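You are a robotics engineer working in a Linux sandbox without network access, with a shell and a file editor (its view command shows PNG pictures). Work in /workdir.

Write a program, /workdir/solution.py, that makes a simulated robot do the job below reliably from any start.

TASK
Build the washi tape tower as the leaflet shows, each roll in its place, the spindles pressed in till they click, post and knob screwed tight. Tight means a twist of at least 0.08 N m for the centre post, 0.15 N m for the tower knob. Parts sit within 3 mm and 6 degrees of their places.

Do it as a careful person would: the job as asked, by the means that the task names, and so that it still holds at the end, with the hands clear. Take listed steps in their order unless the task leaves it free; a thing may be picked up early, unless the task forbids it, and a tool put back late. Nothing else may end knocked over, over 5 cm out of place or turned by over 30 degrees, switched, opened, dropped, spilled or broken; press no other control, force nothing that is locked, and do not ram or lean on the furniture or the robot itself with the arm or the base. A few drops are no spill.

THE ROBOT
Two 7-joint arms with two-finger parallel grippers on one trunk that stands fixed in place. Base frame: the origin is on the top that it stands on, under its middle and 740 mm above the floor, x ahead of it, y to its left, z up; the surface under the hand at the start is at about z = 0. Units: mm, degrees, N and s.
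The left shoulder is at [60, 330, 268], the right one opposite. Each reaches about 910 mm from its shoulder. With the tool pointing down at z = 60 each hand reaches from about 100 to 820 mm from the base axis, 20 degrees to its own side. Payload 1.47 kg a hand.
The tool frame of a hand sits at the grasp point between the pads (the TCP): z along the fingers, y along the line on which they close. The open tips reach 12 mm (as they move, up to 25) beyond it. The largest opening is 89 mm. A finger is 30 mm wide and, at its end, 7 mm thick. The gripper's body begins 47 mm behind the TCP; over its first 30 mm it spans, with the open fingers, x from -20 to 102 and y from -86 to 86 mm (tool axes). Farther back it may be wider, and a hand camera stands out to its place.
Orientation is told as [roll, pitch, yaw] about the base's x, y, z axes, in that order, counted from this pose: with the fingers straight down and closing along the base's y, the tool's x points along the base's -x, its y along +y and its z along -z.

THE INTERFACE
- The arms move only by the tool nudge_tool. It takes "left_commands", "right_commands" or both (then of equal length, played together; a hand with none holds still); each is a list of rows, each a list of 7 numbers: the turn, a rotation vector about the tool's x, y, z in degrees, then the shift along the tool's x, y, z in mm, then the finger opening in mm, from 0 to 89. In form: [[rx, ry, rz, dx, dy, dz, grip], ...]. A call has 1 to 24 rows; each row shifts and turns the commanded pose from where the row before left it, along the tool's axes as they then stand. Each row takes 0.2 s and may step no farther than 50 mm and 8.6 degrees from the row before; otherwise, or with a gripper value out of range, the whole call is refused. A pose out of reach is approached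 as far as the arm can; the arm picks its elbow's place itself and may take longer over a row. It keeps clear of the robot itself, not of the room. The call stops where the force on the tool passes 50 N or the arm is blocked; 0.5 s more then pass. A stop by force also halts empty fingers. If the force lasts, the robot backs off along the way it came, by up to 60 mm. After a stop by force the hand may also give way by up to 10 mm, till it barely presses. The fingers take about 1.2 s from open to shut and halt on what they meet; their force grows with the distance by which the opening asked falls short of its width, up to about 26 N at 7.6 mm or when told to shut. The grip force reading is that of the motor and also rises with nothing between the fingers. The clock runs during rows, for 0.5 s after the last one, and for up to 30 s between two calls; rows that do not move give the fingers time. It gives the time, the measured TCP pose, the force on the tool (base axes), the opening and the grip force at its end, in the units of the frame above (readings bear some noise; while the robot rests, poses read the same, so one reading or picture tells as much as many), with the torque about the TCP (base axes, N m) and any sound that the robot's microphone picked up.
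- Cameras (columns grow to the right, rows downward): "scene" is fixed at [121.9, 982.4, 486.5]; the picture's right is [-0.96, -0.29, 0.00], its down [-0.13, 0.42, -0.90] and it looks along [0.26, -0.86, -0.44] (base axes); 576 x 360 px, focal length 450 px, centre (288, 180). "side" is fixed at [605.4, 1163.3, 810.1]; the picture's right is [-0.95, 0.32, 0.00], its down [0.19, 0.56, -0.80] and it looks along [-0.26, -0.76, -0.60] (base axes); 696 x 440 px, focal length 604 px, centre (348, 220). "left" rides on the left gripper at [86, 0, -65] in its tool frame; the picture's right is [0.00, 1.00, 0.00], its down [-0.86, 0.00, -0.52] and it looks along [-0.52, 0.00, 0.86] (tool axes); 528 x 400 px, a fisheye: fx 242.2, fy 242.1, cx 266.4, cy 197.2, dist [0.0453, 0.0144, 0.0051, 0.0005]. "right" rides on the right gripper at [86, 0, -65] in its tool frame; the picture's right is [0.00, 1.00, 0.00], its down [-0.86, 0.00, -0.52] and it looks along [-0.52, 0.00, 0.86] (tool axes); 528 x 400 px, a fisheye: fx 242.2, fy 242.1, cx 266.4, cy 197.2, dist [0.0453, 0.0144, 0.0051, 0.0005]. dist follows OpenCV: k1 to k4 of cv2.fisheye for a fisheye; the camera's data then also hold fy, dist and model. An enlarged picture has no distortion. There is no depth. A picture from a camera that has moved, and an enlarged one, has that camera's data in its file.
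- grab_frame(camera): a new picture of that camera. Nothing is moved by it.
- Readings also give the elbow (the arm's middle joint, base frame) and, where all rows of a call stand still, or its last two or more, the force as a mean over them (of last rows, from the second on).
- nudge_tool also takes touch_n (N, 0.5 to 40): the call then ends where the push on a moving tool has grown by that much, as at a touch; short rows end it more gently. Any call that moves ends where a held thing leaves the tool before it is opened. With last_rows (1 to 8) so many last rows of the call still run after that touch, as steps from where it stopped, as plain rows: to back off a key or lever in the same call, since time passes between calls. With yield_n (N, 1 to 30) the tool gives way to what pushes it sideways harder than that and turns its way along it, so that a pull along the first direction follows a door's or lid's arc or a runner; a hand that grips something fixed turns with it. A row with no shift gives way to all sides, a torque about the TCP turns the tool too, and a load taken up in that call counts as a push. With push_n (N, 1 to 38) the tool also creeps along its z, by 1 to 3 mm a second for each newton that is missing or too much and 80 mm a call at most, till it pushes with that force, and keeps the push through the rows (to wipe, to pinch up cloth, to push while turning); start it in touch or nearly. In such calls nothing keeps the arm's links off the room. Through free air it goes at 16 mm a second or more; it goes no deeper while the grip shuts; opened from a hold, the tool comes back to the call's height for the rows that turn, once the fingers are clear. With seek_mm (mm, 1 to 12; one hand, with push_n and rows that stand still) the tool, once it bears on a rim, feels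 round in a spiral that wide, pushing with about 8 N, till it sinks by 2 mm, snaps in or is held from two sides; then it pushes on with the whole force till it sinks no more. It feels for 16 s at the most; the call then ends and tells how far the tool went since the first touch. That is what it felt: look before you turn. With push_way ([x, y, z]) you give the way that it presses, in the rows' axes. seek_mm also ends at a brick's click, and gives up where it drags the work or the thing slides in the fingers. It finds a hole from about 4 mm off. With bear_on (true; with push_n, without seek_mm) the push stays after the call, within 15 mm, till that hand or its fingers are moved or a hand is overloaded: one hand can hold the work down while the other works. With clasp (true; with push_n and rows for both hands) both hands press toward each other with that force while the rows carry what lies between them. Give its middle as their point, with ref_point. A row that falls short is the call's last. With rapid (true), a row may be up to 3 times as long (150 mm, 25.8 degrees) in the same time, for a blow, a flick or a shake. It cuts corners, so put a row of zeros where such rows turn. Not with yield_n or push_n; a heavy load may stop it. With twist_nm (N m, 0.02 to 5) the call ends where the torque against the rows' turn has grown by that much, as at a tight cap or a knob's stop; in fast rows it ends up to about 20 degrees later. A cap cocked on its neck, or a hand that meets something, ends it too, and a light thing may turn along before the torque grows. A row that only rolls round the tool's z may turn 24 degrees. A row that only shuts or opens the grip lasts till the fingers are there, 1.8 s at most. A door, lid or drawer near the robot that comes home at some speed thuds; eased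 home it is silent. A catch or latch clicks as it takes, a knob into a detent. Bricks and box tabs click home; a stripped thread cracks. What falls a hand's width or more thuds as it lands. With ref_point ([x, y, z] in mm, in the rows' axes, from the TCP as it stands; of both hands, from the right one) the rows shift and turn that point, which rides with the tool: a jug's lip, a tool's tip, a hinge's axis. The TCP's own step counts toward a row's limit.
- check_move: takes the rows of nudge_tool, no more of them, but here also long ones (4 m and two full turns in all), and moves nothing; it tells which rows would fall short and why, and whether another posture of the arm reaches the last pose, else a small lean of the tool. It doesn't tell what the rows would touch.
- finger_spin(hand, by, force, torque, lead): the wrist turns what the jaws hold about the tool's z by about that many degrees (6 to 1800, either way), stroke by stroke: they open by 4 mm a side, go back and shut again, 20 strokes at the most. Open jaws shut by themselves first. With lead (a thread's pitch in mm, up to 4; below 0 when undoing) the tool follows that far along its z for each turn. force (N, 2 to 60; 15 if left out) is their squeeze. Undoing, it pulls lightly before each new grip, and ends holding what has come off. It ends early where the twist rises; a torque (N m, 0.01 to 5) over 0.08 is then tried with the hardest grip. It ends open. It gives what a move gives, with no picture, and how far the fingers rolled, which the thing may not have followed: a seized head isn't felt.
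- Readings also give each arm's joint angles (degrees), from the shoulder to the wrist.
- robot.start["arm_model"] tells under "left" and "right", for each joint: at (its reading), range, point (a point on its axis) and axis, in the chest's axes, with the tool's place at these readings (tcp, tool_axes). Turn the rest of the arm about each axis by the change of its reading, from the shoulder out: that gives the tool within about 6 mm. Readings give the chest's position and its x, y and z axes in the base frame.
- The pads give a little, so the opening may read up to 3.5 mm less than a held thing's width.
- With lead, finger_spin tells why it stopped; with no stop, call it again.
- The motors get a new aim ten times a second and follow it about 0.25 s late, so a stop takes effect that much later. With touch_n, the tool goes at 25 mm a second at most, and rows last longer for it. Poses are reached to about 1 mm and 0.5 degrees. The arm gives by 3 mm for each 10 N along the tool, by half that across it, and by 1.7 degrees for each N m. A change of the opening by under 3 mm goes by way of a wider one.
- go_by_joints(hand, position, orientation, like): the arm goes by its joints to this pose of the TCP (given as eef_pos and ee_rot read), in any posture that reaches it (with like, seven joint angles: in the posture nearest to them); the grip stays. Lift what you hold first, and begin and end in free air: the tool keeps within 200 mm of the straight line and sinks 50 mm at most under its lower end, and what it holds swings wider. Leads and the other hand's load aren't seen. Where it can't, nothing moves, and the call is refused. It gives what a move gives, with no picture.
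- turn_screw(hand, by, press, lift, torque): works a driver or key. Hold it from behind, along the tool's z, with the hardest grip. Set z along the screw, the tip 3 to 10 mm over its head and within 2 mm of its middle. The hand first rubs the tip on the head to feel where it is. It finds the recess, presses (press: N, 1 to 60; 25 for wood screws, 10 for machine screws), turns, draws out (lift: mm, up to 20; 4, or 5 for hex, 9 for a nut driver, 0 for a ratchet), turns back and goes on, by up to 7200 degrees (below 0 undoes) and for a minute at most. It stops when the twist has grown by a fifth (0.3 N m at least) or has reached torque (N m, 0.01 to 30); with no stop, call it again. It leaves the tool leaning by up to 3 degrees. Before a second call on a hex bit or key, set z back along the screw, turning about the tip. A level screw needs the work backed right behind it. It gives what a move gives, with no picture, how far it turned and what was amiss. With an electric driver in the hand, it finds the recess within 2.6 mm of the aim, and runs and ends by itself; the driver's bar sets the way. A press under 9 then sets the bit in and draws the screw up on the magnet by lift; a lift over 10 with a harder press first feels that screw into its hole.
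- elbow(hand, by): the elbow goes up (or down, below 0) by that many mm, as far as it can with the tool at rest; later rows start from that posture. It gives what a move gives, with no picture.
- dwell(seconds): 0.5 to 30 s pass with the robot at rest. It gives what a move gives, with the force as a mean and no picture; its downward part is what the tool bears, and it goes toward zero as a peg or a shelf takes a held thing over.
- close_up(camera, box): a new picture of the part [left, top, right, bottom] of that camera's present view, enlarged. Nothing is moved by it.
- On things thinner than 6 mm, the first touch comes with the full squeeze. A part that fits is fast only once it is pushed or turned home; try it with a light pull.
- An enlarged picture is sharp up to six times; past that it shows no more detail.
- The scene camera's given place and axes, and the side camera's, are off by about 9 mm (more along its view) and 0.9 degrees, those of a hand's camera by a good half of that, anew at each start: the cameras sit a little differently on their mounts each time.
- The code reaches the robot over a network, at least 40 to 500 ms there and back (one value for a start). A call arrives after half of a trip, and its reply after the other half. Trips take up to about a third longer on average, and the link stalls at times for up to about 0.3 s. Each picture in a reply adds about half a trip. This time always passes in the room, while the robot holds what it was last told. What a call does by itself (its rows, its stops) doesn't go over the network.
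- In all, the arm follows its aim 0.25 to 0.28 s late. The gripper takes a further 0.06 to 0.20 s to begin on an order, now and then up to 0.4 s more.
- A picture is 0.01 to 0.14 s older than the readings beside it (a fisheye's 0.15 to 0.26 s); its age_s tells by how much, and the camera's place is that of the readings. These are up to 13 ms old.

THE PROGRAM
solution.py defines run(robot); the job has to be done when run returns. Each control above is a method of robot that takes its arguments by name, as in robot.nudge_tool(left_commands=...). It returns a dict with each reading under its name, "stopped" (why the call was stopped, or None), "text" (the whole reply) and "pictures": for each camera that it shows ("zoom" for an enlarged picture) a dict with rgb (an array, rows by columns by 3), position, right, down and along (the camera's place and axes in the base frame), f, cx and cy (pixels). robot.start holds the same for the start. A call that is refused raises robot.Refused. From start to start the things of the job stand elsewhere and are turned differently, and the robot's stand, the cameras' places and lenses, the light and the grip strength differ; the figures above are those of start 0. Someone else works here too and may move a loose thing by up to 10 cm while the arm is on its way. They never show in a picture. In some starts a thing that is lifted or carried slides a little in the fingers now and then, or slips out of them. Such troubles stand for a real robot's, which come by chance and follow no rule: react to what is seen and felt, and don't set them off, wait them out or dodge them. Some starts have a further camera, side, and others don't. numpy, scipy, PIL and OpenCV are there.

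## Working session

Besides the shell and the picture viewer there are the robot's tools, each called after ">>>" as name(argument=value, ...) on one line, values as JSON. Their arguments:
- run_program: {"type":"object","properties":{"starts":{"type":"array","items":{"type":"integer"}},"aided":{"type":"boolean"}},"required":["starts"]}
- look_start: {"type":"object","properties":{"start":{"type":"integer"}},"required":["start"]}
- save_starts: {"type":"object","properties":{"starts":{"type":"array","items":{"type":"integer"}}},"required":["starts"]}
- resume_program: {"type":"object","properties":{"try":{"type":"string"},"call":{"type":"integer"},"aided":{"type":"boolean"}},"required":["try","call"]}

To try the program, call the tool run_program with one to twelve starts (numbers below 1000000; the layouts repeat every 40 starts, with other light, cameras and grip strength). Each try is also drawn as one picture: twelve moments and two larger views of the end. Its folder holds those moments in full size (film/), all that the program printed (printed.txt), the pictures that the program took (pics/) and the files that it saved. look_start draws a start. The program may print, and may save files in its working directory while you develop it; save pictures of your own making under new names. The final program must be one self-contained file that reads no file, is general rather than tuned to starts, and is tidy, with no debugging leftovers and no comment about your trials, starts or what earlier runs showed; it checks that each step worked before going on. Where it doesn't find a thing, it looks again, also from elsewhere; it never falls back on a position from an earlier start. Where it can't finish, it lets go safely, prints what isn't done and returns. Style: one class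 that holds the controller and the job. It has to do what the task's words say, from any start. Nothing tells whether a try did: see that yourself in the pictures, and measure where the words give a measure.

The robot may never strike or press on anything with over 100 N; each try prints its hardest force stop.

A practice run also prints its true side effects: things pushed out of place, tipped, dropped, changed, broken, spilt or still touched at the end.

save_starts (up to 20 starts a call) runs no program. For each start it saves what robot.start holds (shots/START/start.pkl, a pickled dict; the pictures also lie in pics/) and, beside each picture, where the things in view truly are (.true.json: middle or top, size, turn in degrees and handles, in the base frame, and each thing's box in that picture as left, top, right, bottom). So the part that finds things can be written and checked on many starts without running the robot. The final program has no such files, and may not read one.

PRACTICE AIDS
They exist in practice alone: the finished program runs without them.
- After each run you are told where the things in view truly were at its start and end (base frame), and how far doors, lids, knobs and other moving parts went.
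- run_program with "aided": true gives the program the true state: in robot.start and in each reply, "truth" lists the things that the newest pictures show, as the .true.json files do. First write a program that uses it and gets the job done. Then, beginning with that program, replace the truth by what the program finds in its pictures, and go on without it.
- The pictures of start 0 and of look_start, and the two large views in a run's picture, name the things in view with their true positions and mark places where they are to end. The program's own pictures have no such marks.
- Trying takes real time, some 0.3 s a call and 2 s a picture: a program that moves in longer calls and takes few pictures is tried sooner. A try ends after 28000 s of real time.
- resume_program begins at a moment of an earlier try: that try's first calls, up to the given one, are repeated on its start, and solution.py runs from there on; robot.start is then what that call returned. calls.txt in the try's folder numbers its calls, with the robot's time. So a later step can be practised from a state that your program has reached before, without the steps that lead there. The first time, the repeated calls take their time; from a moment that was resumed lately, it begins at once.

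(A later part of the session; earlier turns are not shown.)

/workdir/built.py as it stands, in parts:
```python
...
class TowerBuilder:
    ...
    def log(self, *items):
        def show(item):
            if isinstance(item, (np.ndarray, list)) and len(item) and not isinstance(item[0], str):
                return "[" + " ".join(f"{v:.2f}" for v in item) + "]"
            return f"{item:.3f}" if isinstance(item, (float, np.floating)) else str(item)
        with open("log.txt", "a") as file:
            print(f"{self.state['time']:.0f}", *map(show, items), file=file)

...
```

```bash
cd /workdir; cat > lg.sh <<'E'
grep -E "DROP|DONE|FAILED|TROUBLE|truth|fallen\?|plan|pick|put down|change" $1/log.txt | sed -E 's/spindle in the [a-z]+ ring/spindle/; s/\.[0-9]{2}([] ])/\1/g' | cut -c1-140 | awk '!/fallen\?/ || c[$1]++<2' | grep -v "let go"
E
sed -i 's/; s\/\\.\[0-9\]{2}(\[\] \])\/\\1\/g//' lg.sh; cat lg.sh; for s in 14 2; do echo "=== $s"; sh lg.sh runs/027_start$s; done
```

```text
grep -E "DROP|DONE|FAILED|TROUBLE|truth|fallen\?|plan|pick|put down|change" $1/log.txt | sed -E 's/spindle in the [a-z]+ ring/spindle/' | cut -c1-140 | awk '!/fallen\?/ || c[$1]++<2' | grep -v "let go"
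=== 14
238 plan spindle right lean 15.000 heading 15.000 19.104 [0.00 0.00 0.00] False
283 pick spindle [218.08 -280.17 -0.00] [-0.45 0.87 -0.00] q 0.517
301 DROP spindle [281.20 -101.30 203.20] 7 13
317     truth three-armed plate [305.00 -229.00 5.00] -91.000 0
317     truth tape spindle [313.00 -170.00 13.00] 25.000 90
328   change [308.00 -154.00 15.00] 0.555
328   change [-32.00 -276.00 15.00] 0.518
328   change [328.00 -194.00 15.00] 0.460
376   fallen? spindle 0.629 [312.10 -169.71 13.00] [0.43 -0.90 -0.00] [0.50 0.65 1.98 0.00]
376   fallen? spindle 0.601 [312.11 -169.72 13.07] [0.43 -0.90 0.01] [0.51 0.65 2.01 1.00]
387 plan spindle right lean 15.000 heading 115.233 0.022 [-0.00 -0.00 -14.00] False
404 pick spindle [294.71 -132.86 12.96] [0.30 -0.70 -0.04] q 0.479
426     truth three-armed plate [304.00 -230.00 5.00] -90.000 0
426     truth tape spindle [420.00 59.00 53.00] -16.000 90
443 put down spindle [-1.67 -0.48 0.25] [-0.29 -0.96 -0.00]
453 plan spindle left lean -45.000 heading 73.130 17.895 [0.00 0.00 0.00] False
467     truth tape spindle [419.00 60.00 13.00] -17.000 90
467 pick spindle [431.43 99.53 13.03] [1.05 0.30 0.03] q 0.525
505 put down spindle [1.36 2.27 0.85] [-0.00 -0.00 1.00]
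509 plan spindle left lean 0.000 heading -60.000 21.790 [0.00 0.00 0.00] False
517     truth tape spindle [201.00 2.00 41.00] -116.000 0
517 pick spindle [201.27 1.86 -0.03] [-0.09 -0.40 -0.03] q 0.592
556 put down spindle [-0.66 -1.56 0.70] [-0.00 0.00 1.00]
561 DONE spindle
568 plan knob right lean 0.000 heading -0.000 21.750 [0.00 0.00 0.00] False
576     truth tape spindle [420.00 58.00 41.00] -86.000 0
576 pick knob [306.34 -363.52 -0.02] [-0.97 1.04 -0.02] q 0.581
594 DROP knob [314.50 -50.20 169.40] 13 15
622   change [288.00 -8.00 15.00] 0.646
622   change [446.00 50.00 15.00] 0.441
622   change [196.00 274.00 15.00] 0.426
671   fallen? knob 0.741 [286.29 -8.66 29.55] [0.00 -0.00 -1.00] [0.57 0.93 2.82 0.00]
671   fallen? knob 0.602 [286.28 -8.74 20.16] [-0.00 0.01 1.00] [0.46 0.93 1.53 1.00]
681 plan knob left lean 33.000 heading -60.000 14.750 [0.00 0.00 0.00] False
742 pick knob [286.84 -8.64 44.19] [0.55 0.02 0.09] q 0.531
779 put down knob [2.77 -1.51 3.68] [0.63 0.78 0.00]
791 plan knob left lean -55.000 heading -129.093 17.570 [0.00 0.00 0.00] False
806 pick knob [312.87 228.41 13.76] [-0.72 1.22 0.01] q 0.459
851 put down knob [1.98 1.88 -0.29] [0.00 -0.00 1.00]
855 plan knob left lean 0.000 heading -45.000 21.321 [0.00 0.00 0.00] False
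863 pick knob [203.68 1.88 -0.01] [1.70 -0.00 -0.01] q 0.591
893 put down knob [0.76 0.65 0.11] [0.00 0.01 1.00]
898 DONE knob
898 plan centre post left lean 0.000 heading -60.000 21.868 [0.00 0.00 0.00] False
907 pick centre post [424.01 -205.70 3.97] [-0.60 0.70 -0.03] q 0.714
925 DROP centre post [405.20 -181.00 186.10] 1 10
940     truth centre post [440.00 -200.00 49.00] -83.000 27
953   change [442.00 42.00 15.00] 0.471
953   change [382.00 -504.00 15.00] 0.372
953   change [322.00 -502.00 15.00] 0.312
1001   fallen? centre post 0.220 [419.30 33.98 42.00] [0.00 0.00 -1.00] [0.22 0.19 3.88 0.00]
1001   fallen? centre post 0.168 [450.07 61.55 7.85] [-0.95 -0.32 0.00] [0.20 0.40 7.68 0.00]
1024   fallen? centre post 0.342 [348.88 -506.49 7.85] [1.00 0.06 0.00] [0.43 0.19 8.13 0.00]
1024   fallen? centre post 0.317 [358.24 -496.98 18.30] [-0.98 -0.08 -0.20] [0.45 0.21 8.92 1.00]
1032   fallen? centre post 0.277 [348.96 -508.20 7.85] [1.00 0.05 -0.00] [0.37 0.22 8.88 0.00]
1032   fallen? centre post 0.270 [349.57 -497.40 22.85] [-1.00 -0.01 0.00] [0.32 0.26 7.05 0.00]
1102   change [442.00 58.00 15.00] 0.379
1102   change [324.00 222.00 15.00] 0.319
1157   fallen? centre post 0.409 [452.29 -198.78 46.00] [0.00 0.00 1.00] [0.27 0.70 1.89 0.00]
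1157   fallen? centre post 0.337 [457.16 -197.84 42.00] [0.00 0.00 1.00] [0.26 0.49 2.91 0.00]
1193   fallen? centre post 0.147 [433.35 45.90 57.00] [0.00 0.00 -1.00] [0.23 0.15 7.79 0.00]
1193   fallen? centre post 0.133 [438.54 43.49 42.00] [0.00 0.00 -1.00] [0.19 0.30 8.05 0.00]
1226   fallen? centre post 0.145 [333.07 253.57 7.85] [-0.58 -0.81 0.00] [0.20 0.30 7.64 0.00]
1226   fallen? centre post 0.119 [337.01 259.50 22.85] [-0.42 -0.91 0.00] [0.19 0.18 7.33 0.00]
1226 plan centre post left lean 0.000 heading -60.000 21.797 [0.00 0.00 0.00] False
1246 pick centre post [444.83 -195.96 4.01] [-5.49 2.11 0.01] q 0.223
1246 TROUBLE centre post it is not where it was seen [451.00 -198.70 117.40] 35.500 0
1270   change [426.00 14.00 15.00] 0.612
1270   change [384.00 -506.00 15.00] 0.391
1270   change [210.00 44.00 15.00] 0.324
1317   fallen? centre post 0.210 [420.78 17.86 7.85] [-0.03 1.00 0.00] [0.14 0.82 6.65 0.00]
1317   fallen? centre post 0.170 [427.71 11.42 22.85] [0.02 1.00 0.00] [0.11 0.80 6.88 0.00]
1339   fallen? centre post 0.383 [357.08 -492.30 22.85] [-0.99 0.12 -0.00] [0.47 0.18 8.27 0.00]
1339   fallen? centre post 0.335 [358.62 -498.56 17.68] [-0.97 -0.13 -0.21] [0.46 0.21 8.15 1.00]
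1381   fallen? centre post 0.141 [214.49 59.86 22.85] [-0.90 0.44 -0.00] [0.14 0.08 2.57 0.00]
1381   fallen? centre post 0.049 [201.10 67.03 7.85] [-0.90 0.44 -0.00] [0.12 0.09 6.53 0.00]
1448   change [442.00 54.00 15.00] 0.387
1448   change [324.00 222.00 15.00] 0.321
1448   change [414.00 88.00 15.00] 0.293
1500   fallen? centre post 0.140 [434.28 44.69 57.00] [0.00 -0.00 -1.00] [0.22 0.15 7.67 0.00]
1500   fallen? centre post 0.127 [434.02 44.81 42.00] [0.00 0.00 -1.00] [0.20 0.21 7.71 0.00]
1531   fallen? centre post 0.133 [333.85 253.39 7.85] [-0.55 -0.83 0.00] [0.19 0.31 7.81 0.00]
1531   fallen? centre post 0.087 [341.52 248.97 42.00] [0.00 0.00 1.00] [0.15 0.26 7.92 0.00]
1561   fallen? centre post 0.163 [418.10 78.83 42.00] [0.00 0.00 -1.00] [0.18 0.25 5.54 0.00]
1561   fallen? centre post 0.096 [433.10 61.91 7.85] [-0.87 0.50 -0.00] [0.12 0.46 7.61 0.00]
1561 FAILED centre post not in one survey
=== 2
115 plan spindle left lean 0.000 heading 45.000 21.366 [0.00 0.00 0.00] False
135 pick spindle [228.40 498.21 -0.04] [0.89 -1.28 -0.04] q 0.559
148 DROP spindle [298.20 513.50 197.80] 2 13
162     truth tape spindle [261.00 508.00 41.00] -13.000 0
172   change [242.00 832.00 15.00] 0.396
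172   change [90.00 222.00 15.00] 0.304
207   fallen? spindle 0.582 [261.07 507.11 41.50] [0.00 0.00 1.00] [0.44 0.70 1.43 0.00]
207   fallen? spindle 0.563 [261.01 507.04 41.00] [0.00 0.00 1.00] [0.43 0.66 1.61 0.00]
207 plan spindle left lean 0.000 heading 45.000 21.886 [0.00 0.00 0.00] False
223 pick spindle [261.55 507.07 -0.12] [0.48 -0.04 -0.12] q 0.558
238 TROUBLE spindle the left arm was stopped: stopped in row 16 (left hand): the held thing left the tool; the commanded pose is now the mea
250     truth tape spindle [390.00 426.00 56.00] -38.000 0
260   change [404.00 424.00 15.00] 0.653
260   change [520.00 270.00 15.00] 0.369
260   change [88.00 234.00 15.00] 0.335
294   fallen? spindle 0.403 [390.14 425.75 56.00] [0.00 0.00 1.00] [0.40 0.69 189.58 0.00]
294   fallen? spindle 0.257 [382.27 432.59 48.83] [0.28 -0.24 0.93] [0.21 0.51 2.52 1.00]
314   fallen? spindle 0.182 [529.21 239.80 13.00] [-0.00 -1.00 -0.00] [0.15 0.22 2.51 0.00]
314   fallen? spindle 0.178 [528.54 240.76 13.00] [0.02 1.00 0.00] [0.15 0.26 3.25 0.00]
386   change [394.00 424.00 15.00] 0.683
386   change [24.00 258.00 15.00] 0.351
386   change [118.00 202.00 15.00] 0.273
434   fallen? spindle 0.522 [390.03 425.70 56.00] [0.00 0.00 1.00] [0.38 0.71 1.34 0.00]
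434   fallen? spindle 0.498 [389.89 425.67 56.21] [-0.01 -0.01 1.00] [0.40 0.71 1.34 1.00]
434 plan spindle left lean 0.000 heading 15.000 21.963 [0.00 0.00 0.00] False
446 pick spindle [389.29 424.83 14.48] [-0.74 -0.86 -0.02] q 0.484
480 put down spindle [3.39 -0.06 0.70] [-0.00 -0.00 1.00]
484 DONE spindle
484 plan knob left lean 0.000 heading -45.000 21.330 [0.00 0.00 0.00] False
490     truth tape spindle [485.00 100.00 41.00] -85.000 0
490 pick knob [420.63 171.22 -0.03] [-0.21 -0.62 -0.03] q 0.504
506 DROP knob [422.20 411.80 163.80] 9 12
530   change [434.00 390.00 15.00] 0.684
530   change [512.00 104.00 15.00] 0.351
565   fallen? knob 0.541 [428.21 391.76 29.55] [0.00 0.00 1.00] [0.51 0.88 191.14 0.00]
565   fallen? knob 0.503 [428.35 392.01 29.11] [-0.02 -0.02 1.00] [0.51 0.87 191.14 1.00]
565 plan knob left lean 0.000 heading -75.000 14.531 [0.00 0.00 0.00] False
575 pick knob [427.60 391.39 14.95] [-0.61 -0.38 -0.05] q 0.530
610 put down knob [-2.16 -1.61 -0.11] [0.00 -0.01 1.00]
614 DONE knob
614 plan centre post left lean 0.000 heading -15.000 21.919 [0.00 0.00 0.00] False
620 pick centre post [386.59 256.55 3.97] [-1.04 -1.35 -0.03] q 0.565
637 DROP centre post [422.30 410.80 115.80] 7 9
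650     truth centre post [486.00 431.00 23.00] -76.000 90
660   change [500.00 432.00 15.00] 0.652
660   change [456.00 422.00 15.00] 0.583
660   change [512.00 104.00 15.00] 0.360
696   fallen? centre post 0.579 [485.17 430.11 22.85] [0.97 0.25 0.00] [0.54 0.89 185.79 0.00]
696   fallen? centre post 0.537 [485.13 430.13 22.57] [0.97 0.25 -0.00] [0.54 0.88 185.79 1.00]
696 plan centre post left lean 0.000 heading 14.197 9.020 [-0.00 -0.00 -14.00] False
714 pick centre post [444.73 419.47 22.83] [0.27 -0.34 -0.02] q 0.499
734     truth centre post [400.00 741.00 48.00] -109.000 90
741 put down centre post [-0.70 -0.63 0.23] [0.94 -0.33 -0.00]
745 plan centre post left lean -45.000 heading 160.332 18.010 [0.00 0.00 0.00] False
758     truth centre post [400.00 741.00 8.00] -109.000 90
758 pick centre post [360.47 755.19 7.81] [0.72 1.68 -0.04] q 0.604
796 put down centre post [1.60 1.87 0.39] [-0.01 0.00 1.00]
800 plan centre post left lean 0.000 heading -45.000 21.812 [0.00 0.00 0.00] False
807     truth centre post [344.00 102.00 42.00] 71.000 0
807 pick centre post [343.28 100.65 -0.04] [1.69 -1.22 -0.04] q 0.573
832 put down centre post [-2.42 0.92 0.10] [0.01 0.01 1.00]
836 DONE centre post
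836 plan plate left lean 15.000 heading -46.332 13.619 [-13.80 -23.90 0.00] False
843     truth centre post [359.00 181.00 42.00] 86.000 0
843 pick plate [195.63 234.86 0.03] [-0.91 -0.71 0.03] q 0.721
862 DROP plate [457.90 415.50 157.10] 14 16
876     truth three-armed plate [434.00 419.00 29.00] 42.000 8
886   change [442.00 380.00 15.00] 0.769
886   change [436.00 442.00 15.00] 0.650
886   change [402.00 404.00 15.00] 0.566
920   fallen? plate 0.126 [433.00 392.50 19.50] [0.00 0.00 1.00] [0.14 0.65 193.02 0.00]
920   fallen? plate 0.114 [434.25 388.55 27.46] [0.25 -0.21 0.94] [0.16 0.70 193.02 1.00]
940   fallen? plate 0.123 [437.25 420.83 75.00] [-0.94 0.35 0.00] [0.15 0.54 193.02 0.00]
940   fallen? plate 0.118 [435.73 428.23 60.00] [0.96 -0.29 0.00] [0.14 0.57 193.02 0.00]
960   fallen? plate 0.207 [416.22 378.01 62.41] [0.92 0.38 0.10] [0.15 0.51 1.43 1.00]
960   fallen? plate 0.114 [425.37 378.79 60.00] [-0.89 -0.45 0.00] [0.16 0.48 193.02 0.00]
1095 TROUBLE plate the base is not to be seen [400.50 -100.30 320.00] 88.800 0
1122   change [444.00 380.00 15.00] 0.778
1122   change [432.00 438.00 15.00] 0.673
1122   change [404.00 404.00 15.00] 0.508
1162   fallen? plate 0.202 [457.59 357.33 11.94] [0.04 -0.15 0.99] [0.14 0.56 2.35 1.00]
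1162   fallen? plate 0.174 [461.22 364.45 65.14] [0.30 0.95 0.00] [0.13 0.45 2.40 1.00]
1184   fallen? plate 0.249 [439.42 411.28 19.50] [0.00 0.00 1.00] [0.29 0.51 193.02 0.00]
1184   fallen? plate 0.153 [443.06 410.90 31.55] [0.27 0.21 0.94] [0.24 0.49 193.02 1.00]
1206   fallen? plate 0.121 [430.67 400.48 60.00] [0.90 0.44 0.00] [0.13 0.65 193.02 0.00]
1206   fallen? plate 0.082 [428.05 392.93 28.32] [-0.04 -0.35 0.94] [0.16 0.53 193.02 1.00]
1356 TROUBLE plate the base is not to be seen [400.10 -99.70 320.90] 88.800 0
1356 FAILED plate the step with the plate keeps failing
```

```bash
cd /workdir && for s in 13 4; do echo "=== $s"; sh lg.sh runs/027_start$s | grep -v change| awk '!/fallen\?/ || c[$1]++<1'; done; grep -h joints runs/027_start*/log.txt | awk '{gsub(/[\[\]]/,""); a=($5<0?-$5:$5); h[int(a/20)*20]++} END{for(k in h) print k,h[k]}' | sort -n
```

```text
=== 13
87 plan spindle left lean 0.000 heading -75.000 21.880 [0.00 0.00 0.00] False
112 pick spindle [194.65 -55.73 -0.07] [2.24 2.96 -0.07] q 0.509
125 DROP spindle [314.50 -68.30 199.20] 4 11
137     truth tape spindle [225.00 -48.00 13.00] -111.000 90
180   fallen? spindle 0.447 [225.09 -49.65 13.00] [-0.93 0.37 -0.00] [0.35 0.51 2.13 0.00]
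200   fallen? spindle 0.465 [224.64 -48.91 13.00] [-0.94 0.35 -0.00] [0.36 0.50 1.95 0.00]
222   fallen? spindle 0.185 [497.92 -246.63 28.00] [0.67 -0.74 -0.00] [0.15 0.21 2.45 0.00]
234 plan spindle left lean 15.000 heading -20.738 14.088 [-0.00 -0.00 -28.00] False
245 pick spindle [264.79 -62.53 12.97] [1.33 1.07 -0.03] q 0.515
260     truth tape spindle [299.00 161.00 53.00] -175.000 90
264 put down spindle [1.59 1.17 2.28] [-0.08 1.00 -0.01]
267 plan spindle left lean -45.000 heading -85.311 10.012 [0.00 0.00 0.00] False
274     truth tape spindle [297.00 161.00 13.00] -175.000 90
274 pick spindle [301.43 120.80 13.00] [-3.55 0.99 -0.00] q 0.394
302 put down spindle [0.10 -0.08 1.69] [0.01 0.01 1.00]
306 plan spindle left lean 0.000 heading -75.000 21.904 [0.00 0.00 0.00] False
311     truth tape spindle [200.00 -102.00 41.00] -96.000 0
311 pick spindle [201.76 -102.14 -0.05] [1.66 -2.06 -0.05] q 0.530
336 put down spindle [-0.23 -1.29 -0.21] [0.00 0.00 1.00]
340 DONE spindle
344 plan knob right lean 0.000 heading -0.000 21.926 [0.00 0.00 0.00] False
354     truth tape spindle [300.00 158.00 41.00] -42.000 0
377 pick knob [412.95 -344.19 -0.01] [-0.72 0.32 -0.01] q 0.579
386 TROUBLE knob it is not in the fingers [412.80 -344.00 55.20] 12.800 0
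436   fallen? knob 0.747 [412.76 -343.98 14.55] [0.00 0.00 1.00] [0.61 0.70 0.84 0.00]
436 plan knob right lean 0.000 heading -0.000 21.929 [0.00 0.00 0.00] False
448 pick knob [413.11 -343.90 -0.02] [0.35 0.08 -0.02] q 0.563
461 DROP knob [396.60 -117.50 165.00] 7 13
514   fallen? knob 0.544 [402.90 -135.34 13.65] [-0.38 0.92 -0.00] [0.42 0.64 0.61 0.00]
524 plan knob right lean 33.000 heading 112.460 0.180 [0.00 0.00 0.00] False
535 pick knob [409.42 -150.55 13.68] [0.96 -1.76 0.03] q 0.479
558 put down knob [0.62 0.61 -0.19] [0.83 0.55 0.01]
567 plan knob left lean -55.000 heading -146.666 14.781 [0.00 0.00 0.00] False
579 pick knob [269.20 -189.89 13.75] [0.74 -2.50 0.00] q 0.463
608 put down knob [-0.74 1.03 -0.42] [0.00 0.00 1.00]
617 plan knob right lean 0.000 heading 60.000 21.966 [0.00 0.00 0.00] False
624 pick knob [203.75 -105.51 -0.01] [4.49 -6.54 -0.01] q 0.351
633 TROUBLE knob it is not in the fingers [203.50 -105.60 35.70] 0.100 0
690   fallen? knob 0.747 [253.92 -162.47 14.55] [0.00 0.00 1.00] [0.56 0.94 0.49 0.00]
690 plan knob right lean 0.000 heading 45.000 21.869 [0.00 0.00 0.00] False
705 pick knob [254.11 -162.06 0.00] [0.19 0.40 0.00] q 0.564
724 put down knob [-0.05 -0.96 -0.30] [0.01 0.01 1.00]
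727 DONE knob
731 plan centre post left lean 0.000 heading -60.000 21.901 [0.00 0.00 0.00] False
742 pick centre post [415.43 -211.41 3.97] [2.40 -0.68 -0.03] q 0.604
754 DROP centre post [389.60 -115.60 187.10] 3 9
766     truth centre post [438.00 -101.00 8.00] -45.000 90
807   fallen? centre post 0.664 [438.67 -102.03 7.85] [0.71 0.71 0.00] [0.50 0.92 2.94 0.00]
807 TROUBLE centre post no hand gets at it [411.70 -102.00 200.30] 89.100 0
857   fallen? centre post 0.686 [438.30 -102.25 7.85] [0.70 0.71 -0.00] [0.50 0.92 1.97 0.00]
857 TROUBLE centre post no hand gets at it [411.80 -103.90 199.70] 89.100 0
911   fallen? centre post 0.654 [438.47 -102.68 7.85] [0.70 0.71 -0.00] [0.47 0.93 1.49 0.00]
911 TROUBLE centre post no hand gets at it [410.80 -105.10 200.50] 89.100 0
911 FAILED centre post the step with the centre post keeps failing
926 plan plate right lean 15.000 heading -35.753 21.200 [-13.80 -23.90 0.00] False
932 pick plate [236.83 -318.91 -0.10] [-0.83 2.35 -0.10] q 0.720
945 DROP plate [368.00 -213.60 171.40] 6 15
957     truth three-armed plate [371.00 -239.00 18.00] -110.000 15
1002   fallen? plate 0.761 [363.49 -236.49 15.07] [-0.24 0.09 0.97] [0.68 0.61 0.39 1.00]
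1012 plan plate left lean 0.000 heading -19.573 20.714 [-13.80 23.90 0.00] False
1023 pick plate [365.08 -235.82 10.57] [0.52 1.06 -0.15] q 0.714
1036 TROUBLE plate the left arm was stopped: stopped in row 8 (left hand): the held thing left the tool; the commanded pose is now the measu
1045     truth three-armed plate [440.00 -264.00 15.00] -112.000 168
1092   fallen? plate 0.652 [449.50 -267.85 13.15] [0.19 -0.08 0.98] [0.51 0.93 0.75 1.00]
1103 plan plate right lean 0.000 heading -82.258 19.262 [27.60 0.00 0.00] False
1111 pick plate [447.53 -267.90 8.73] [-1.10 -0.43 -0.02] q 0.600
1127     truth three-armed plate [295.00 -208.00 44.00] -31.000 179
1132 put down plate [1.10 -1.81 2.29] [-0.01 -0.00 1.00]
1136 plan plate right lean 0.000 heading -0.000 21.198 [27.60 0.00 0.00] False
1139     truth three-armed plate [296.00 -208.00 5.00] -31.000 180
1139 pick plate [301.10 -201.23 0.04] [0.00 0.58 0.04] q 0.747
1155     truth three-armed plate [428.00 56.00 44.00] 60.000 180
1172 put down plate [1.56 0.19 4.11] [0.01 0.02 1.00]
1176 DONE plate
=== 4
109 plan spindle left lean 15.000 heading -0.000 21.917 [0.00 0.00 0.00] False
132 pick spindle [259.04 316.50 -0.03] [-0.37 -1.30 -0.03] q 0.586
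148 DROP spindle [445.80 115.20 202.00] 9 14
162     truth daisy washi roll [341.00 221.00 8.00] -94.000 0
162     truth tape spindle [350.00 219.00 28.00] -122.000 90
211   fallen? spindle 0.517 [351.01 219.96 28.00] [-0.84 0.54 -0.00] [0.46 0.28 1.99 0.00]
236   fallen? spindle 0.168 [599.20 377.83 13.00] [-1.00 0.01 0.00] [0.16 0.24 3.89 0.00]
257   fallen? spindle 0.480 [350.95 219.83 28.00] [-0.84 0.54 0.00] [0.43 0.26 1.98 0.00]
266 plan spindle left lean 0.000 heading -32.494 21.660 [-0.00 -0.00 -28.00] False
277 pick spindle [386.02 197.51 28.00] [0.01 -0.16 -0.00] q 0.474
294     truth daisy washi roll [341.00 222.00 8.00] -95.000 0
294     truth tape spindle [319.00 -40.00 53.00] 165.000 90
304 put down spindle [1.85 1.57 0.26] [0.26 0.97 -0.00]
314 plan spindle left lean -55.000 heading -104.904 11.479 [0.00 0.00 0.00] False
326     truth tape spindle [320.00 -39.00 13.00] 165.000 90
326 pick spindle [309.97 -78.56 13.00] [-1.20 -0.03 -0.00] q 0.524
350     truth three-armed plate [251.00 -184.00 5.00] -42.000 0
362 put down spindle [1.04 0.29 1.22] [0.00 0.00 1.00]
367 plan spindle left lean 0.000 heading -0.000 21.946 [0.00 0.00 0.00] False
372     truth tape spindle [400.00 340.00 41.00] -101.000 0
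372 pick spindle [400.80 340.24 -0.10] [-0.24 -0.04 -0.10] q 0.530
406 put down spindle [0.58 0.79 0.19] [0.00 -0.00 1.00]
410 DONE spindle
410 plan knob left lean 0.000 heading -30.000 21.737 [0.00 0.00 0.00] False
417     truth tape spindle [380.00 -220.00 41.00] -161.000 0
417 pick knob [292.09 145.54 -0.03] [-0.27 -0.41 -0.03] q 0.562
432 DROP knob [350.00 114.20 164.40] 2 8
445     truth daisy washi roll [341.00 223.00 8.00] -95.000 0
492   fallen? knob 0.606 [305.90 194.95 14.33] [-0.93 0.31 0.21] [0.46 0.91 1.04 1.00]
492 TROUBLE knob no hand gets at it [327.90 215.70 201.20] 88.500 0
556   fallen? knob 0.460 [306.98 196.41 13.65] [-0.99 -0.14 0.00] [0.27 0.94 1.39 0.00]
581   fallen? knob 0.322 [280.00 -150.53 13.65] [-0.59 0.81 0.00] [0.19 0.65 1.19 0.00]
602   fallen? knob 0.276 [267.83 -165.83 13.65] [-0.49 0.87 0.00] [0.17 0.55 0.81 0.00]
617 plan knob right lean 33.000 heading 8.208 0.590 [0.00 0.00 0.00] False
658 pick knob [318.38 198.12 13.66] [-3.00 -0.37 0.01] q 0.261
658 TROUBLE knob it is not where it was seen [315.50 197.50 86.50] 48.000 0
718   fallen? knob 0.576 [305.48 194.76 14.50] [-0.93 0.30 0.21] [0.43 0.93 0.53 1.00]
732 TROUBLE knob no hand gets at it [264.90 -575.40 329.80] 89.000 0
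732 FAILED knob the step with the knob keeps failing
732 plan centre post left lean 0.000 heading -45.000 21.910 [0.00 0.00 0.00] False
748 pick centre post [419.56 -67.84 3.98] [-0.72 0.23 -0.02] q 0.713
764 DROP centre post [408.60 85.90 186.40] 6 9
789 FAILED centre post None
796 plan plate left lean 0.000 heading -137.953 19.842 [27.60 0.00 0.00] False
807 pick plate [204.47 -124.31 -0.00] [0.06 -0.00 -0.00] q 0.122
807 TROUBLE plate it is not where it was seen [224.80 -106.10 80.60] 50.200 0
861   fallen? plate 0.879 [246.01 -190.03 4.50] [0.00 0.00 1.00] [0.72 0.82 0.57 0.00]
871 plan plate right lean 0.000 heading 47.408 21.706 [27.60 0.00 0.00] False
879 pick plate [245.28 -190.64 -0.01] [-0.73 -0.60 -0.01] q 0.689
894 DROP plate [323.70 -100.50 168.60] 3 14
908     truth three-armed plate [298.00 -133.00 5.00] -47.000 0
955   fallen? plate 0.813 [292.16 -138.56 4.50] [0.00 0.00 1.00] [0.65 0.80 0.53 0.00]
955 plan plate right lean 0.000 heading 43.346 21.890 [27.60 0.00 0.00] False
967 pick plate [291.88 -138.75 0.02] [-0.27 -0.19 0.02] q 0.685
986     truth three-armed plate [164.00 -53.00 45.00] -30.000 0
1000 put down plate [-1.22 -1.39 1.04] [0.01 0.01 1.00]
1005 DONE plate
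0 131
20 115
40 112
60 36
80 10
100 6
120 9
140 5
```

```bash
cd /workdir && wc -l parts/*.py && cat parts/10_head.py parts/20_motion.py
```

```text
   84 parts/10_head.py
  290 parts/20_motion.py
  237 parts/30_vision.py
  164 parts/40_scan.py
  260 parts/50_survey.py
  146 parts/60_plan.py
  545 parts/70_job.py
   24 parts/90_debug.py
 1750 total
"""Builds the washi tape tower of the leaflet.

The hand cameras are calibrated on the coloured rings of the base. Every part is then found
by matching its outline to the pictures, measured again in the fingers, and set in by touch.
Lengths are in mm and angles in degrees, in the robot's base frame unless told otherwise.
"""
from itertools import product
from types import SimpleNamespace

import cv2
import numpy as np
from scipy.ndimage import median_filter, minimum_filter1d
from scipy.spatial.transform import Rotation

UP = np.array([0.0, 0.0, 1.0])
TOOL_DOWN = np.diag([-1.0, 1.0, -1.0])
CAMERA_AT = np.array([86.0, 0.0, -65.0])
CAMERA_AXES = np.array([[0.0, 1.0, 0.0], [-0.856, 0.0, -0.517], [-0.517, 0.0, 0.856]]).T
LYING = np.array([[0.0, 0.0, 1.0], [0.0, 1.0, 0.0], [-1.0, 0.0, 0.0]])
WRIST = 247.0
OPEN = 89.0
IN_HOLDER = 4.0

# The map of the table: its cell size and the x and y of its cells.
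CELL = 2.0
MAP_X, MAP_Y = np.arange(-40.0, 760.0, CELL), np.arange(-640.0, 1000.0, CELL)

# The leaflet's rolls in its order: colour, ring and the height of the roll's foot.
ROLLS = [
    ("brown", "brown", 15), ("green", "green", 15), ("red", "red", 15),
    ("cream", "brown", 45), ("teal", "green", 30), ("orange", "red", 30),
    ("black", "brown", 60), ("blue", "green", 45), ("yellow", "red", 45),
    ("purple", "green", 60), ("pink", "red", 60),
]

# Colours against the table, as logarithms: brightness, red to green, yellow to blue.
COLOURS = {
    "red": (-0.36, 0.42, 0.11), "orange": (-0.18, 0.20, 0.33), "yellow": (-0.04, -0.03, 0.32),
    "pink": (0.07, 0.13, -0.21), "green": (-0.30, -0.32, -0.02), "teal": (-0.22, -0.47, -0.40),
    "blue": (-0.27, -0.22, -0.60), "purple": (-0.20, 0.06, -0.49), "brown": (-0.41, 0.09, 0.03),
    "cream": (0.19, -0.11, -0.18), "black": (-0.60, -0.04, -0.14), "spindle": (-0.50, 0.10, 0.21),
    "post": (-0.46, 0.20, 0.55), "knob": (-0.62, 0.09, 0.03), "plate": (-0.42, 0.02, -0.13),
}

# For each kind of part: its width in the fingers, the height of the finger tips over its
# foot, and the height in the tower at which its foot meets the hole or pin that takes it.
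HANDLING = {
    "post": (15.7, 33.0, 25.0), "spindle": (26.0, 45.0, 15.0), "roll": (42.0, 4.0, 89.0),
    "wide roll": (42.0, 12.0, 89.0), "plate": (30.0, 2.0, 99.0), "knob": (27.5, 11.0, 99.0),
    "base": (6.0, 17.0, 0.0),
}

# The leans of the hand that are tried for a part, in this order.
LEANS = (0.0, 15.0, -15.0, 25.0, -25.0, 33.0)
STEEP_LEANS = (-45.0, -55.0)
# The offsets, as length and heading, at which a part is tried on its hole one after the other.
PROBES = [(0.0, 0)] * 2 + [(1.1, heading) for heading in (0, 180, 60, 240, 120, 300)] + [
    (2.0, heading) for heading in range(0, 1800, 150)]
# For the screwed parts: the twist in N m that they are turned to, the least that is taken for
# tight if the fingers slip before that, and the degrees of thread that run freely.
THREADS = {"post": (0.14, 0.10, 1400.0), "knob": (0.20, 0.18, 2100.0)}
# How a fallen part may lie: its tilt, the height of what it lies on, and whether it leans on something.
FALLS = [(0, 0, False), (90, 0, False), (180, 0, False), (0, 15, False), (90, 15, False), (180, 15, False),
         (8, 0, True), (28, 0, True), (78, 0, True), (102, 0, True)]

# The turned parts as (radius, height), from the foot up.
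PROFILES = {
    "base": [(74, 0), (74, 15), (3, 15), (3, 25)],
    "post": [(7.85, 0), (7.85, 66), (3, 66), (3, 82.5), (2, 84)],
    "spindle": [(13, 0.5), (13, 72), (11.4, 75), (5, 75), (5, 81), (3.8, 83)],
    "roll": [(21, 0), (21, 15), (16.5, 15), (15, 15)],
    "wide roll": [(21, 0), (21, 30), (16.5, 30), (15, 30)],
    "knob": [(10.7, 0), (10.7, 9.5), (13.65, 13.6), (13.65, 25.5), (9.6, 29.1)],
}
# Circles on which a part shows its colour.
SKINS = {
    "post": [(7.85, 25), (7.85, 40), (7.85, 55)],
    "spindle": [(13, 25), (13, 45), (13, 65)],
    "roll": [(18.8, 0), (18.8, 15)],
    "wide roll": [(18.8, 0), (18.8, 30)],
    "knob": [(5, 29.1), (12, 27), (13.7, 19)],
}
RING_CIRCLES = [(24.9, 15.45), (16.5, 15.45), (13.3, 15.0)]
SOCKETS = 46.0 * np.array([[1.0, 0.0, 0.0], [-0.5, 0.866, 0.0], [-0.5, -0.866, 0.0]])


class TowerBuilder:
    """The controller of the two arms and the job that they do."""

    def __init__(self, robot):
        self.robot = robot
        self.state = robot.start
        self.arms = {}
        for hand, side in (("left", 1), ("right", -1)):
            model = robot.start["arm_model"][hand]
            self.arms[hand] = SimpleNamespace(
                model=model, side=side, shoulder=np.array([*model["point"][0][:2], 0.0]),
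                aim=self.pose(hand), grip=OPEN, lens=self.view(hand, robot.start["pictures"][hand]),
                mount=np.zeros(6), calibrated=False, parked=False)
        self.chest = np.array(robot.start["chest position"], float)
        self.hand, self.clicks, self.popped = "left", 0, False
        self.leaflet, self.boards, self.bare, self.first_look = 495.0, None, None, None
        self.base, self.base_lost, self.sockets = self.part("base", None, "base", None, 0.0), False, {}
        self.parts = [self.part("post", "post", "centre post", None, 15.0)]
        self.parts += [self.part("spindle", "spindle", f"spindle in the {ring} ring", ring, 6.0)
                       for ring in ("brown", "green", "red")]
        self.parts += [self.part("wide roll" if colour == "brown" else "roll", colour, f"{colour} roll", ring, height)
                       for colour, ring, height in ROLLS]
        self.parts += [self.part("plate", "plate", "plate", None, 81.0), self.part("knob", "knob", "knob", None, 90.0)]
        self.shapes = self.make_shapes()
        self.fixtures = [self.thing("column", arm.shoulder) for arm in self.arms.values()]
        self.fixtures.append(self.thing("column", np.zeros(3)))

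    # ------------------------------------------------------------------ geometry

    @staticmethod
    def turn(vector):
        """The rotation matrix of a rotation vector."""
        return cv2.Rodrigues(np.radians(np.asarray(vector, float)))[0]

    @staticmethod
    def turn_vector(matrix):
        return Rotation.from_matrix(matrix).as_rotvec(degrees=True)

    @staticmethod
    def ray(angle):
        """Level unit vectors for headings."""
        angle = np.radians(angle)
        return np.stack([np.cos(angle), np.sin(angle), np.zeros_like(angle)], -1)

    @staticmethod
    def heading(vector):
        return np.degrees(np.arctan2(vector[1], vector[0]))

    @staticmethod
    def wrap(angle):
        return (angle + 180.0) % 360.0 - 180.0

    @staticmethod
    def flat(vector):
        """The level length of vectors."""
        vector = np.asarray(vector)
        return np.sqrt(vector[..., 0] ** 2 + vector[..., 1] ** 2)

    @staticmethod
    def at_height(point, z):
        return np.array([point[0], point[1], z], float)

    def tool(self, heading, lean=0.0):
        """Tool axes with the camera's side towards heading; the wrist leans over to that side."""
        return self.turn(UP * (heading + 180.0)) @ TOOL_DOWN @ self.turn([0.0, -lean, 0.0])

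    # ------------------------------------------------------------------ arm model

    def forward(self, hand, joints):
        """The tool's pose and the joints' axes and points at these joint angles."""
        model = self.arms[hand].model
        rot, shift, axes, points = np.eye(3), self.chest, [], []
        for axis, point, angle in zip(model["axis"], model["point"], joints - model["at"]):
            axes.append(rot @ axis)
            points.append(rot @ point + shift)
            step = self.turn(np.array(axis) * angle)
            shift, rot = shift + rot @ (point - step @ point), rot @ step
        return (rot @ model["tcp"] + shift, rot @ np.array(model["tool_axes"]).T,
                np.array(axes), np.array(points))

    def posture(self, hand, pos, rot):
        """Joint angles with the elbow upright for a tool pose, or None if it is out of reach."""
        arm = self.arms[hand]
        low, high = np.array(arm.model["range"]).T + np.array([[4.0], [-4.0]])
        azimuth, roll, _ = self.wrist_angles(hand, pos, rot)
        joints = np.array([-arm.side * azimuth, 0.0, 0.0, 130.0, 0.0, 50.0, arm.side * roll])
        for _ in range(25):
            now, now_rot, axes, points = self.forward(hand, joints)
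            error = np.r_[pos - now, 3.5 * self.turn_vector(rot @ now_rot.T)]
            if np.linalg.norm(error) < 1.0:
                return joints
            jacobian = np.vstack([np.cross(axes, now - points).T, 200.0 * axes.T])
            jacobian[:, 2] = 0.0
            step = jacobian.T @ np.linalg.solve(jacobian @ jacobian.T + 50.0 * np.eye(6), error)
            joints = np.clip(joints + np.clip(np.degrees(step), -25.0, 25.0), low, high)
        return None

    def wrist_angles(self, hand, pos, rot):
        """The arm's azimuth, and the tool's roll and swing from the vertical relative to it."""
        azimuth = self.heading(pos - WRIST * rot[:, 2] - self.arms[hand].shoulder)
        swing = np.cross(-UP, rot[:, 2])
        angle = np.degrees(np.arctan2(np.linalg.norm(swing), -rot[2, 2]))
        swing *= angle / max(np.linalg.norm(swing), 1e-9)
        roll = self.wrap(self.heading(self.turn(-swing) @ rot[:, 0]) - azimuth)
        return azimuth, roll, swing

    # ------------------------------------------------------------------ motion

    @staticmethod
    def other(hand):
        return "right" if hand == "left" else "left"

    def pose(self, hand):
        rot = Rotation.from_euler("xyz", self.state[hand + "_ee_rot"], degrees=True).as_matrix()
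        return np.array(self.state[hand + "_eef_pos"], float), rot @ TOOL_DOWN

    def force(self, hand):
        return np.array(self.state.get(hand + "_mean force", self.state[hand + "_force"]), float)

    def gap(self, hand):
        return self.state[hand + "_finger_gap"]

    def call(self, control, **options):
        """Uses a control of the robot, notes its readings and counts the spindles that click in or pop out."""
        reply = getattr(self.robot, control)(**options)
        if "left_eef_pos" in reply:
            self.state = reply
        sounds = str(reply.get("heard", ""))
        if sounds: self.log("HEARD", control, sounds)
        self.clicks += sounds.count("snap") + sounds.count("click") - sounds.count("pop")
        if "snap" in sounds or "pop" in sounds:
            self.popped = sounds.rfind("pop") > sounds.rfind("snap")
        return reply

    def follow(self, hand, poses, step=40.0, spin=20.0, rest=1, **guard):
        """Leads the tool through poses in straight rows. Returns why it stopped early, or None."""
        arm = self.arms[hand]
        rows, ends = [], []
        pos, rot = arm.aim
        for next_pos, next_rot in poses:
            turn = self.turn_vector(rot.T @ next_rot)
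            rolls = np.linalg.norm(turn[:2]) < 1e-3 and np.linalg.norm(next_pos - pos) < 1e-3
            count = max(np.linalg.norm(next_pos - pos) / step,
                        np.linalg.norm(turn) / (spin if rolls else min(spin, 8.4)), 1e-6)
            count = int(np.ceil(count - 1e-9))
            shift = (next_pos - pos) / count
            for _ in range(count):
                rows.append([*(turn / count), *(rot.T @ shift), arm.grip])
                pos, rot = pos + shift, rot @ self.turn(turn / count)
                ends.append((pos, rot))
        rows += [[0.0] * 6 + [arm.grip]] * rest
        ends += [(pos, rot)] * rest
        for first in range(0, len(rows), 24):
            batch = [[float(value) for value in row] for row in rows[first:first + 24]]
            stopped = self.call("nudge_tool", **{hand + "_commands": batch}, **guard)["stopped"]
            if stopped:
                now, now_rot = self.pose(hand)
                arm.aim = (now, arm.aim[1] if np.allclose(arm.aim[1], rot) else now_rot)
                return stopped
            arm.aim = ends[first + len(batch) - 1]
        return None

    def shift(self, hand, by, **options):
        pos, rot = self.arms[hand].aim
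        return self.follow(hand, [(pos + by, rot)], **options)

    def arrive(self, hand, poses, **options):
        """Follows poses through free air and makes sure that the tool ends at the last one."""
        pos, rot = poses[-1]
        for _ in range(4):
            stopped = self.follow(hand, poses, **options)
            if stopped:
                raise RuntimeError(f"the {hand} arm was stopped: {stopped}")
            now, now_rot = self.pose(hand)
            miss, skew = np.linalg.norm(now - pos), np.linalg.norm(self.turn_vector(now_rot.T @ rot))
            if miss < 2.0 and skew < 0.7:
                return
            self.arms[hand].aim, poses = (now, now_rot), [(pos, rot)]
            if miss > 25.0 or skew > 15.0:
                break
        raise RuntimeError(f"the {hand} arm does not reach {pos.round()}")

    def open_up(self, hand):
        """Makes sure that the fingers hold nothing, with little room taken."""
        if self.arms[hand].grip == 0.0:
            self.set_grip(hand, min(self.gap(hand) + 10.0, OPEN))

    def set_grip(self, hand, opening):
        self.arms[hand].grip = float(opening)
        self.follow(hand, [], rest=2)

    def jump(self, hand, pos, rot):
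        """Goes by the joints into the posture with the elbow upright."""
        like = self.posture(hand, pos, rot)
        angles = Rotation.from_matrix(rot @ TOOL_DOWN).as_euler("xyz", degrees=True)
        options = {} if like is None else {"like": like.tolist()}
        try:
            stopped = self.call("go_by_joints", hand=hand, position=pos.tolist(), orientation=angles.tolist(),
                                **options)["stopped"]
        except self.robot.Refused:
            return False
        self.arms[hand].aim = self.pose(hand) if stopped else (pos, rot)
        return not stopped

    def keep_back(self, pos, rot):
        """The nearest pose at which the hand and its load stay in front of the leaning leaflets."""
        corners = np.array([[112, 15, -65], [112, -15, -65], [-55, 0, -82], [0, 92, -44], [0, -92, -44],
                            [60, 0, 40], [-60, 0, 40], [0, 45, 70], [0, -45, 70], [0, 0, -WRIST]])
        beyond = ((pos + corners @ rot.T) @ [1.0, 0.0, -0.55]).max() - self.leaflet + 15.0
        return pos - [max(beyond, pos[0] - self.leaflet - 30.0, 0.0), 0.0, 0.0], rot

    def route(self, hand, start, goal):
        """Poses from start to goal that sweep round the shoulder within the wrist's range."""
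        shoulder = self.arms[hand].shoulder
        ends = []
        for pos, rot in (start, goal):
            _, roll, swing = self.wrist_angles(hand, pos, rot)
            ends.append(np.r_[self.heading(pos - shoulder), self.flat(pos - shoulder), pos[2], roll, swing])
        change = ends[1] - ends[0]
        turns = abs(change[0]) + abs(change[3]) + np.linalg.norm(change[4:])
        length = np.linalg.norm([np.radians(change[0]) * max(ends[0][1], ends[1][1]), *change[1:3]])
        count = int(max(length / 36.0, turns / 7.5)) + 1
        poses = []
        for share in np.arange(1, count) / count:
            azimuth, radius, z, roll, *swing = ends[0] + share * change
            radius = max(radius, min(300.0, radius + 4.0 * abs(change[0]) * share * (1 - share)))
            pos = self.at_height(shoulder + radius * self.ray(azimuth), z)
            swing = self.turn(swing)
            azimuth = self.heading(pos + WRIST * swing @ UP - shoulder)
            poses.append(self.keep_back(pos, swing @ self.tool(azimuth + roll)))
        return poses + [goal]

    def way_to(self, hand, pos, rot, height):
        """Poses that rise, cross the table in front of the leaflets and come down at a pose."""
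        ends = []
        for end_pos, end_rot in (self.arms[hand].aim, (pos, rot)):
            high = self.at_height(end_pos, max(end_pos[2], height))
            ends.append([(high, end_rot), self.keep_back(high, end_rot)])
        return ends[0] + self.route(hand, ends[0][1], ends[1][1]) + [ends[1][0], (pos, rot)]

    def wound_up(self, hand):
        """Whether the arm has twisted one of its rolling joints near to its end on its ways."""
        return np.abs(self.state[hand + "_joint angles"])[[0, 2, 4]].max() > 150.0

    def travel(self, hand, pos, rot, height=190.0):
        """Goes to a pose over the top of all things, with the other arm out of the way."""
        self.park(self.other(hand))
        for may_unwind in (True, False):
            self.arms[hand].parked, self.hand = False, hand
            try:
                self.arrive(hand, self.way_to(hand, pos, rot, height)[:-1], rest=0)
            except RuntimeError:
                if not (may_unwind and self.wound_up(hand)):
                    raise
            self.log("  joints", np.array(self.state[hand + "_joint angles"]))
            if not (may_unwind and self.wound_up(hand)):
                break
            self.park(hand)
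        if pos[2] < self.arms[hand].aim[0][2]:
            self.arrive(hand, [(pos, rot)])

    def reachable(self, hand, pos, rot):
        """Asks the robot whether the way to a pose is open to the arm."""
        self.park(self.other(hand))
        poses = self.way_to(hand, pos, rot, 190.0)
        poses = poses[:2] + poses[2:-3][::len(poses) // 19 + 1] + poses[-3:]
        rows = [[*map(float, self.turn_vector(rot0.T @ rot1)), *map(float, rot0.T @ (pos1 - pos0)), 60.0]
                for (pos0, rot0), (pos1, rot1) in zip([self.arms[hand].aim] + poses, poses)]
        text = self.call("check_move", **{hand + "_commands": rows})["text"]
        if "every row is in reach" not in text: self.log("check", hand, pos, text[:300])
        if "another posture" in text and abs(self.state[hand + "_joint angles"][2]) > 20.0 and not self.arms[hand].parked:
            self.park(hand)
            return self.reachable(hand, pos, rot)
        return "every row is in reach" in text

    def park(self, hand):
        """Takes an arm up and to its own side, with the elbow upright."""
        arm = self.arms[hand]
        if arm.parked:
            return
        pos, rot = arm.aim
        near = arm.shoulder + 330.0 * self.ray(self.heading(pos - arm.shoulder)) + 330.0 * UP
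        self.follow(hand, [(self.at_height(pos, max(pos[2], 260.0)), rot), (near, rot)])
        place = arm.shoulder + 320.0 * self.ray(50.0 * arm.side) + 330.0 * UP, self.tool(50.0 * arm.side)
        if not self.jump(hand, *place):
            self.arrive(hand, self.way_to(hand, *place, 330.0))
        arm.parked = True
```

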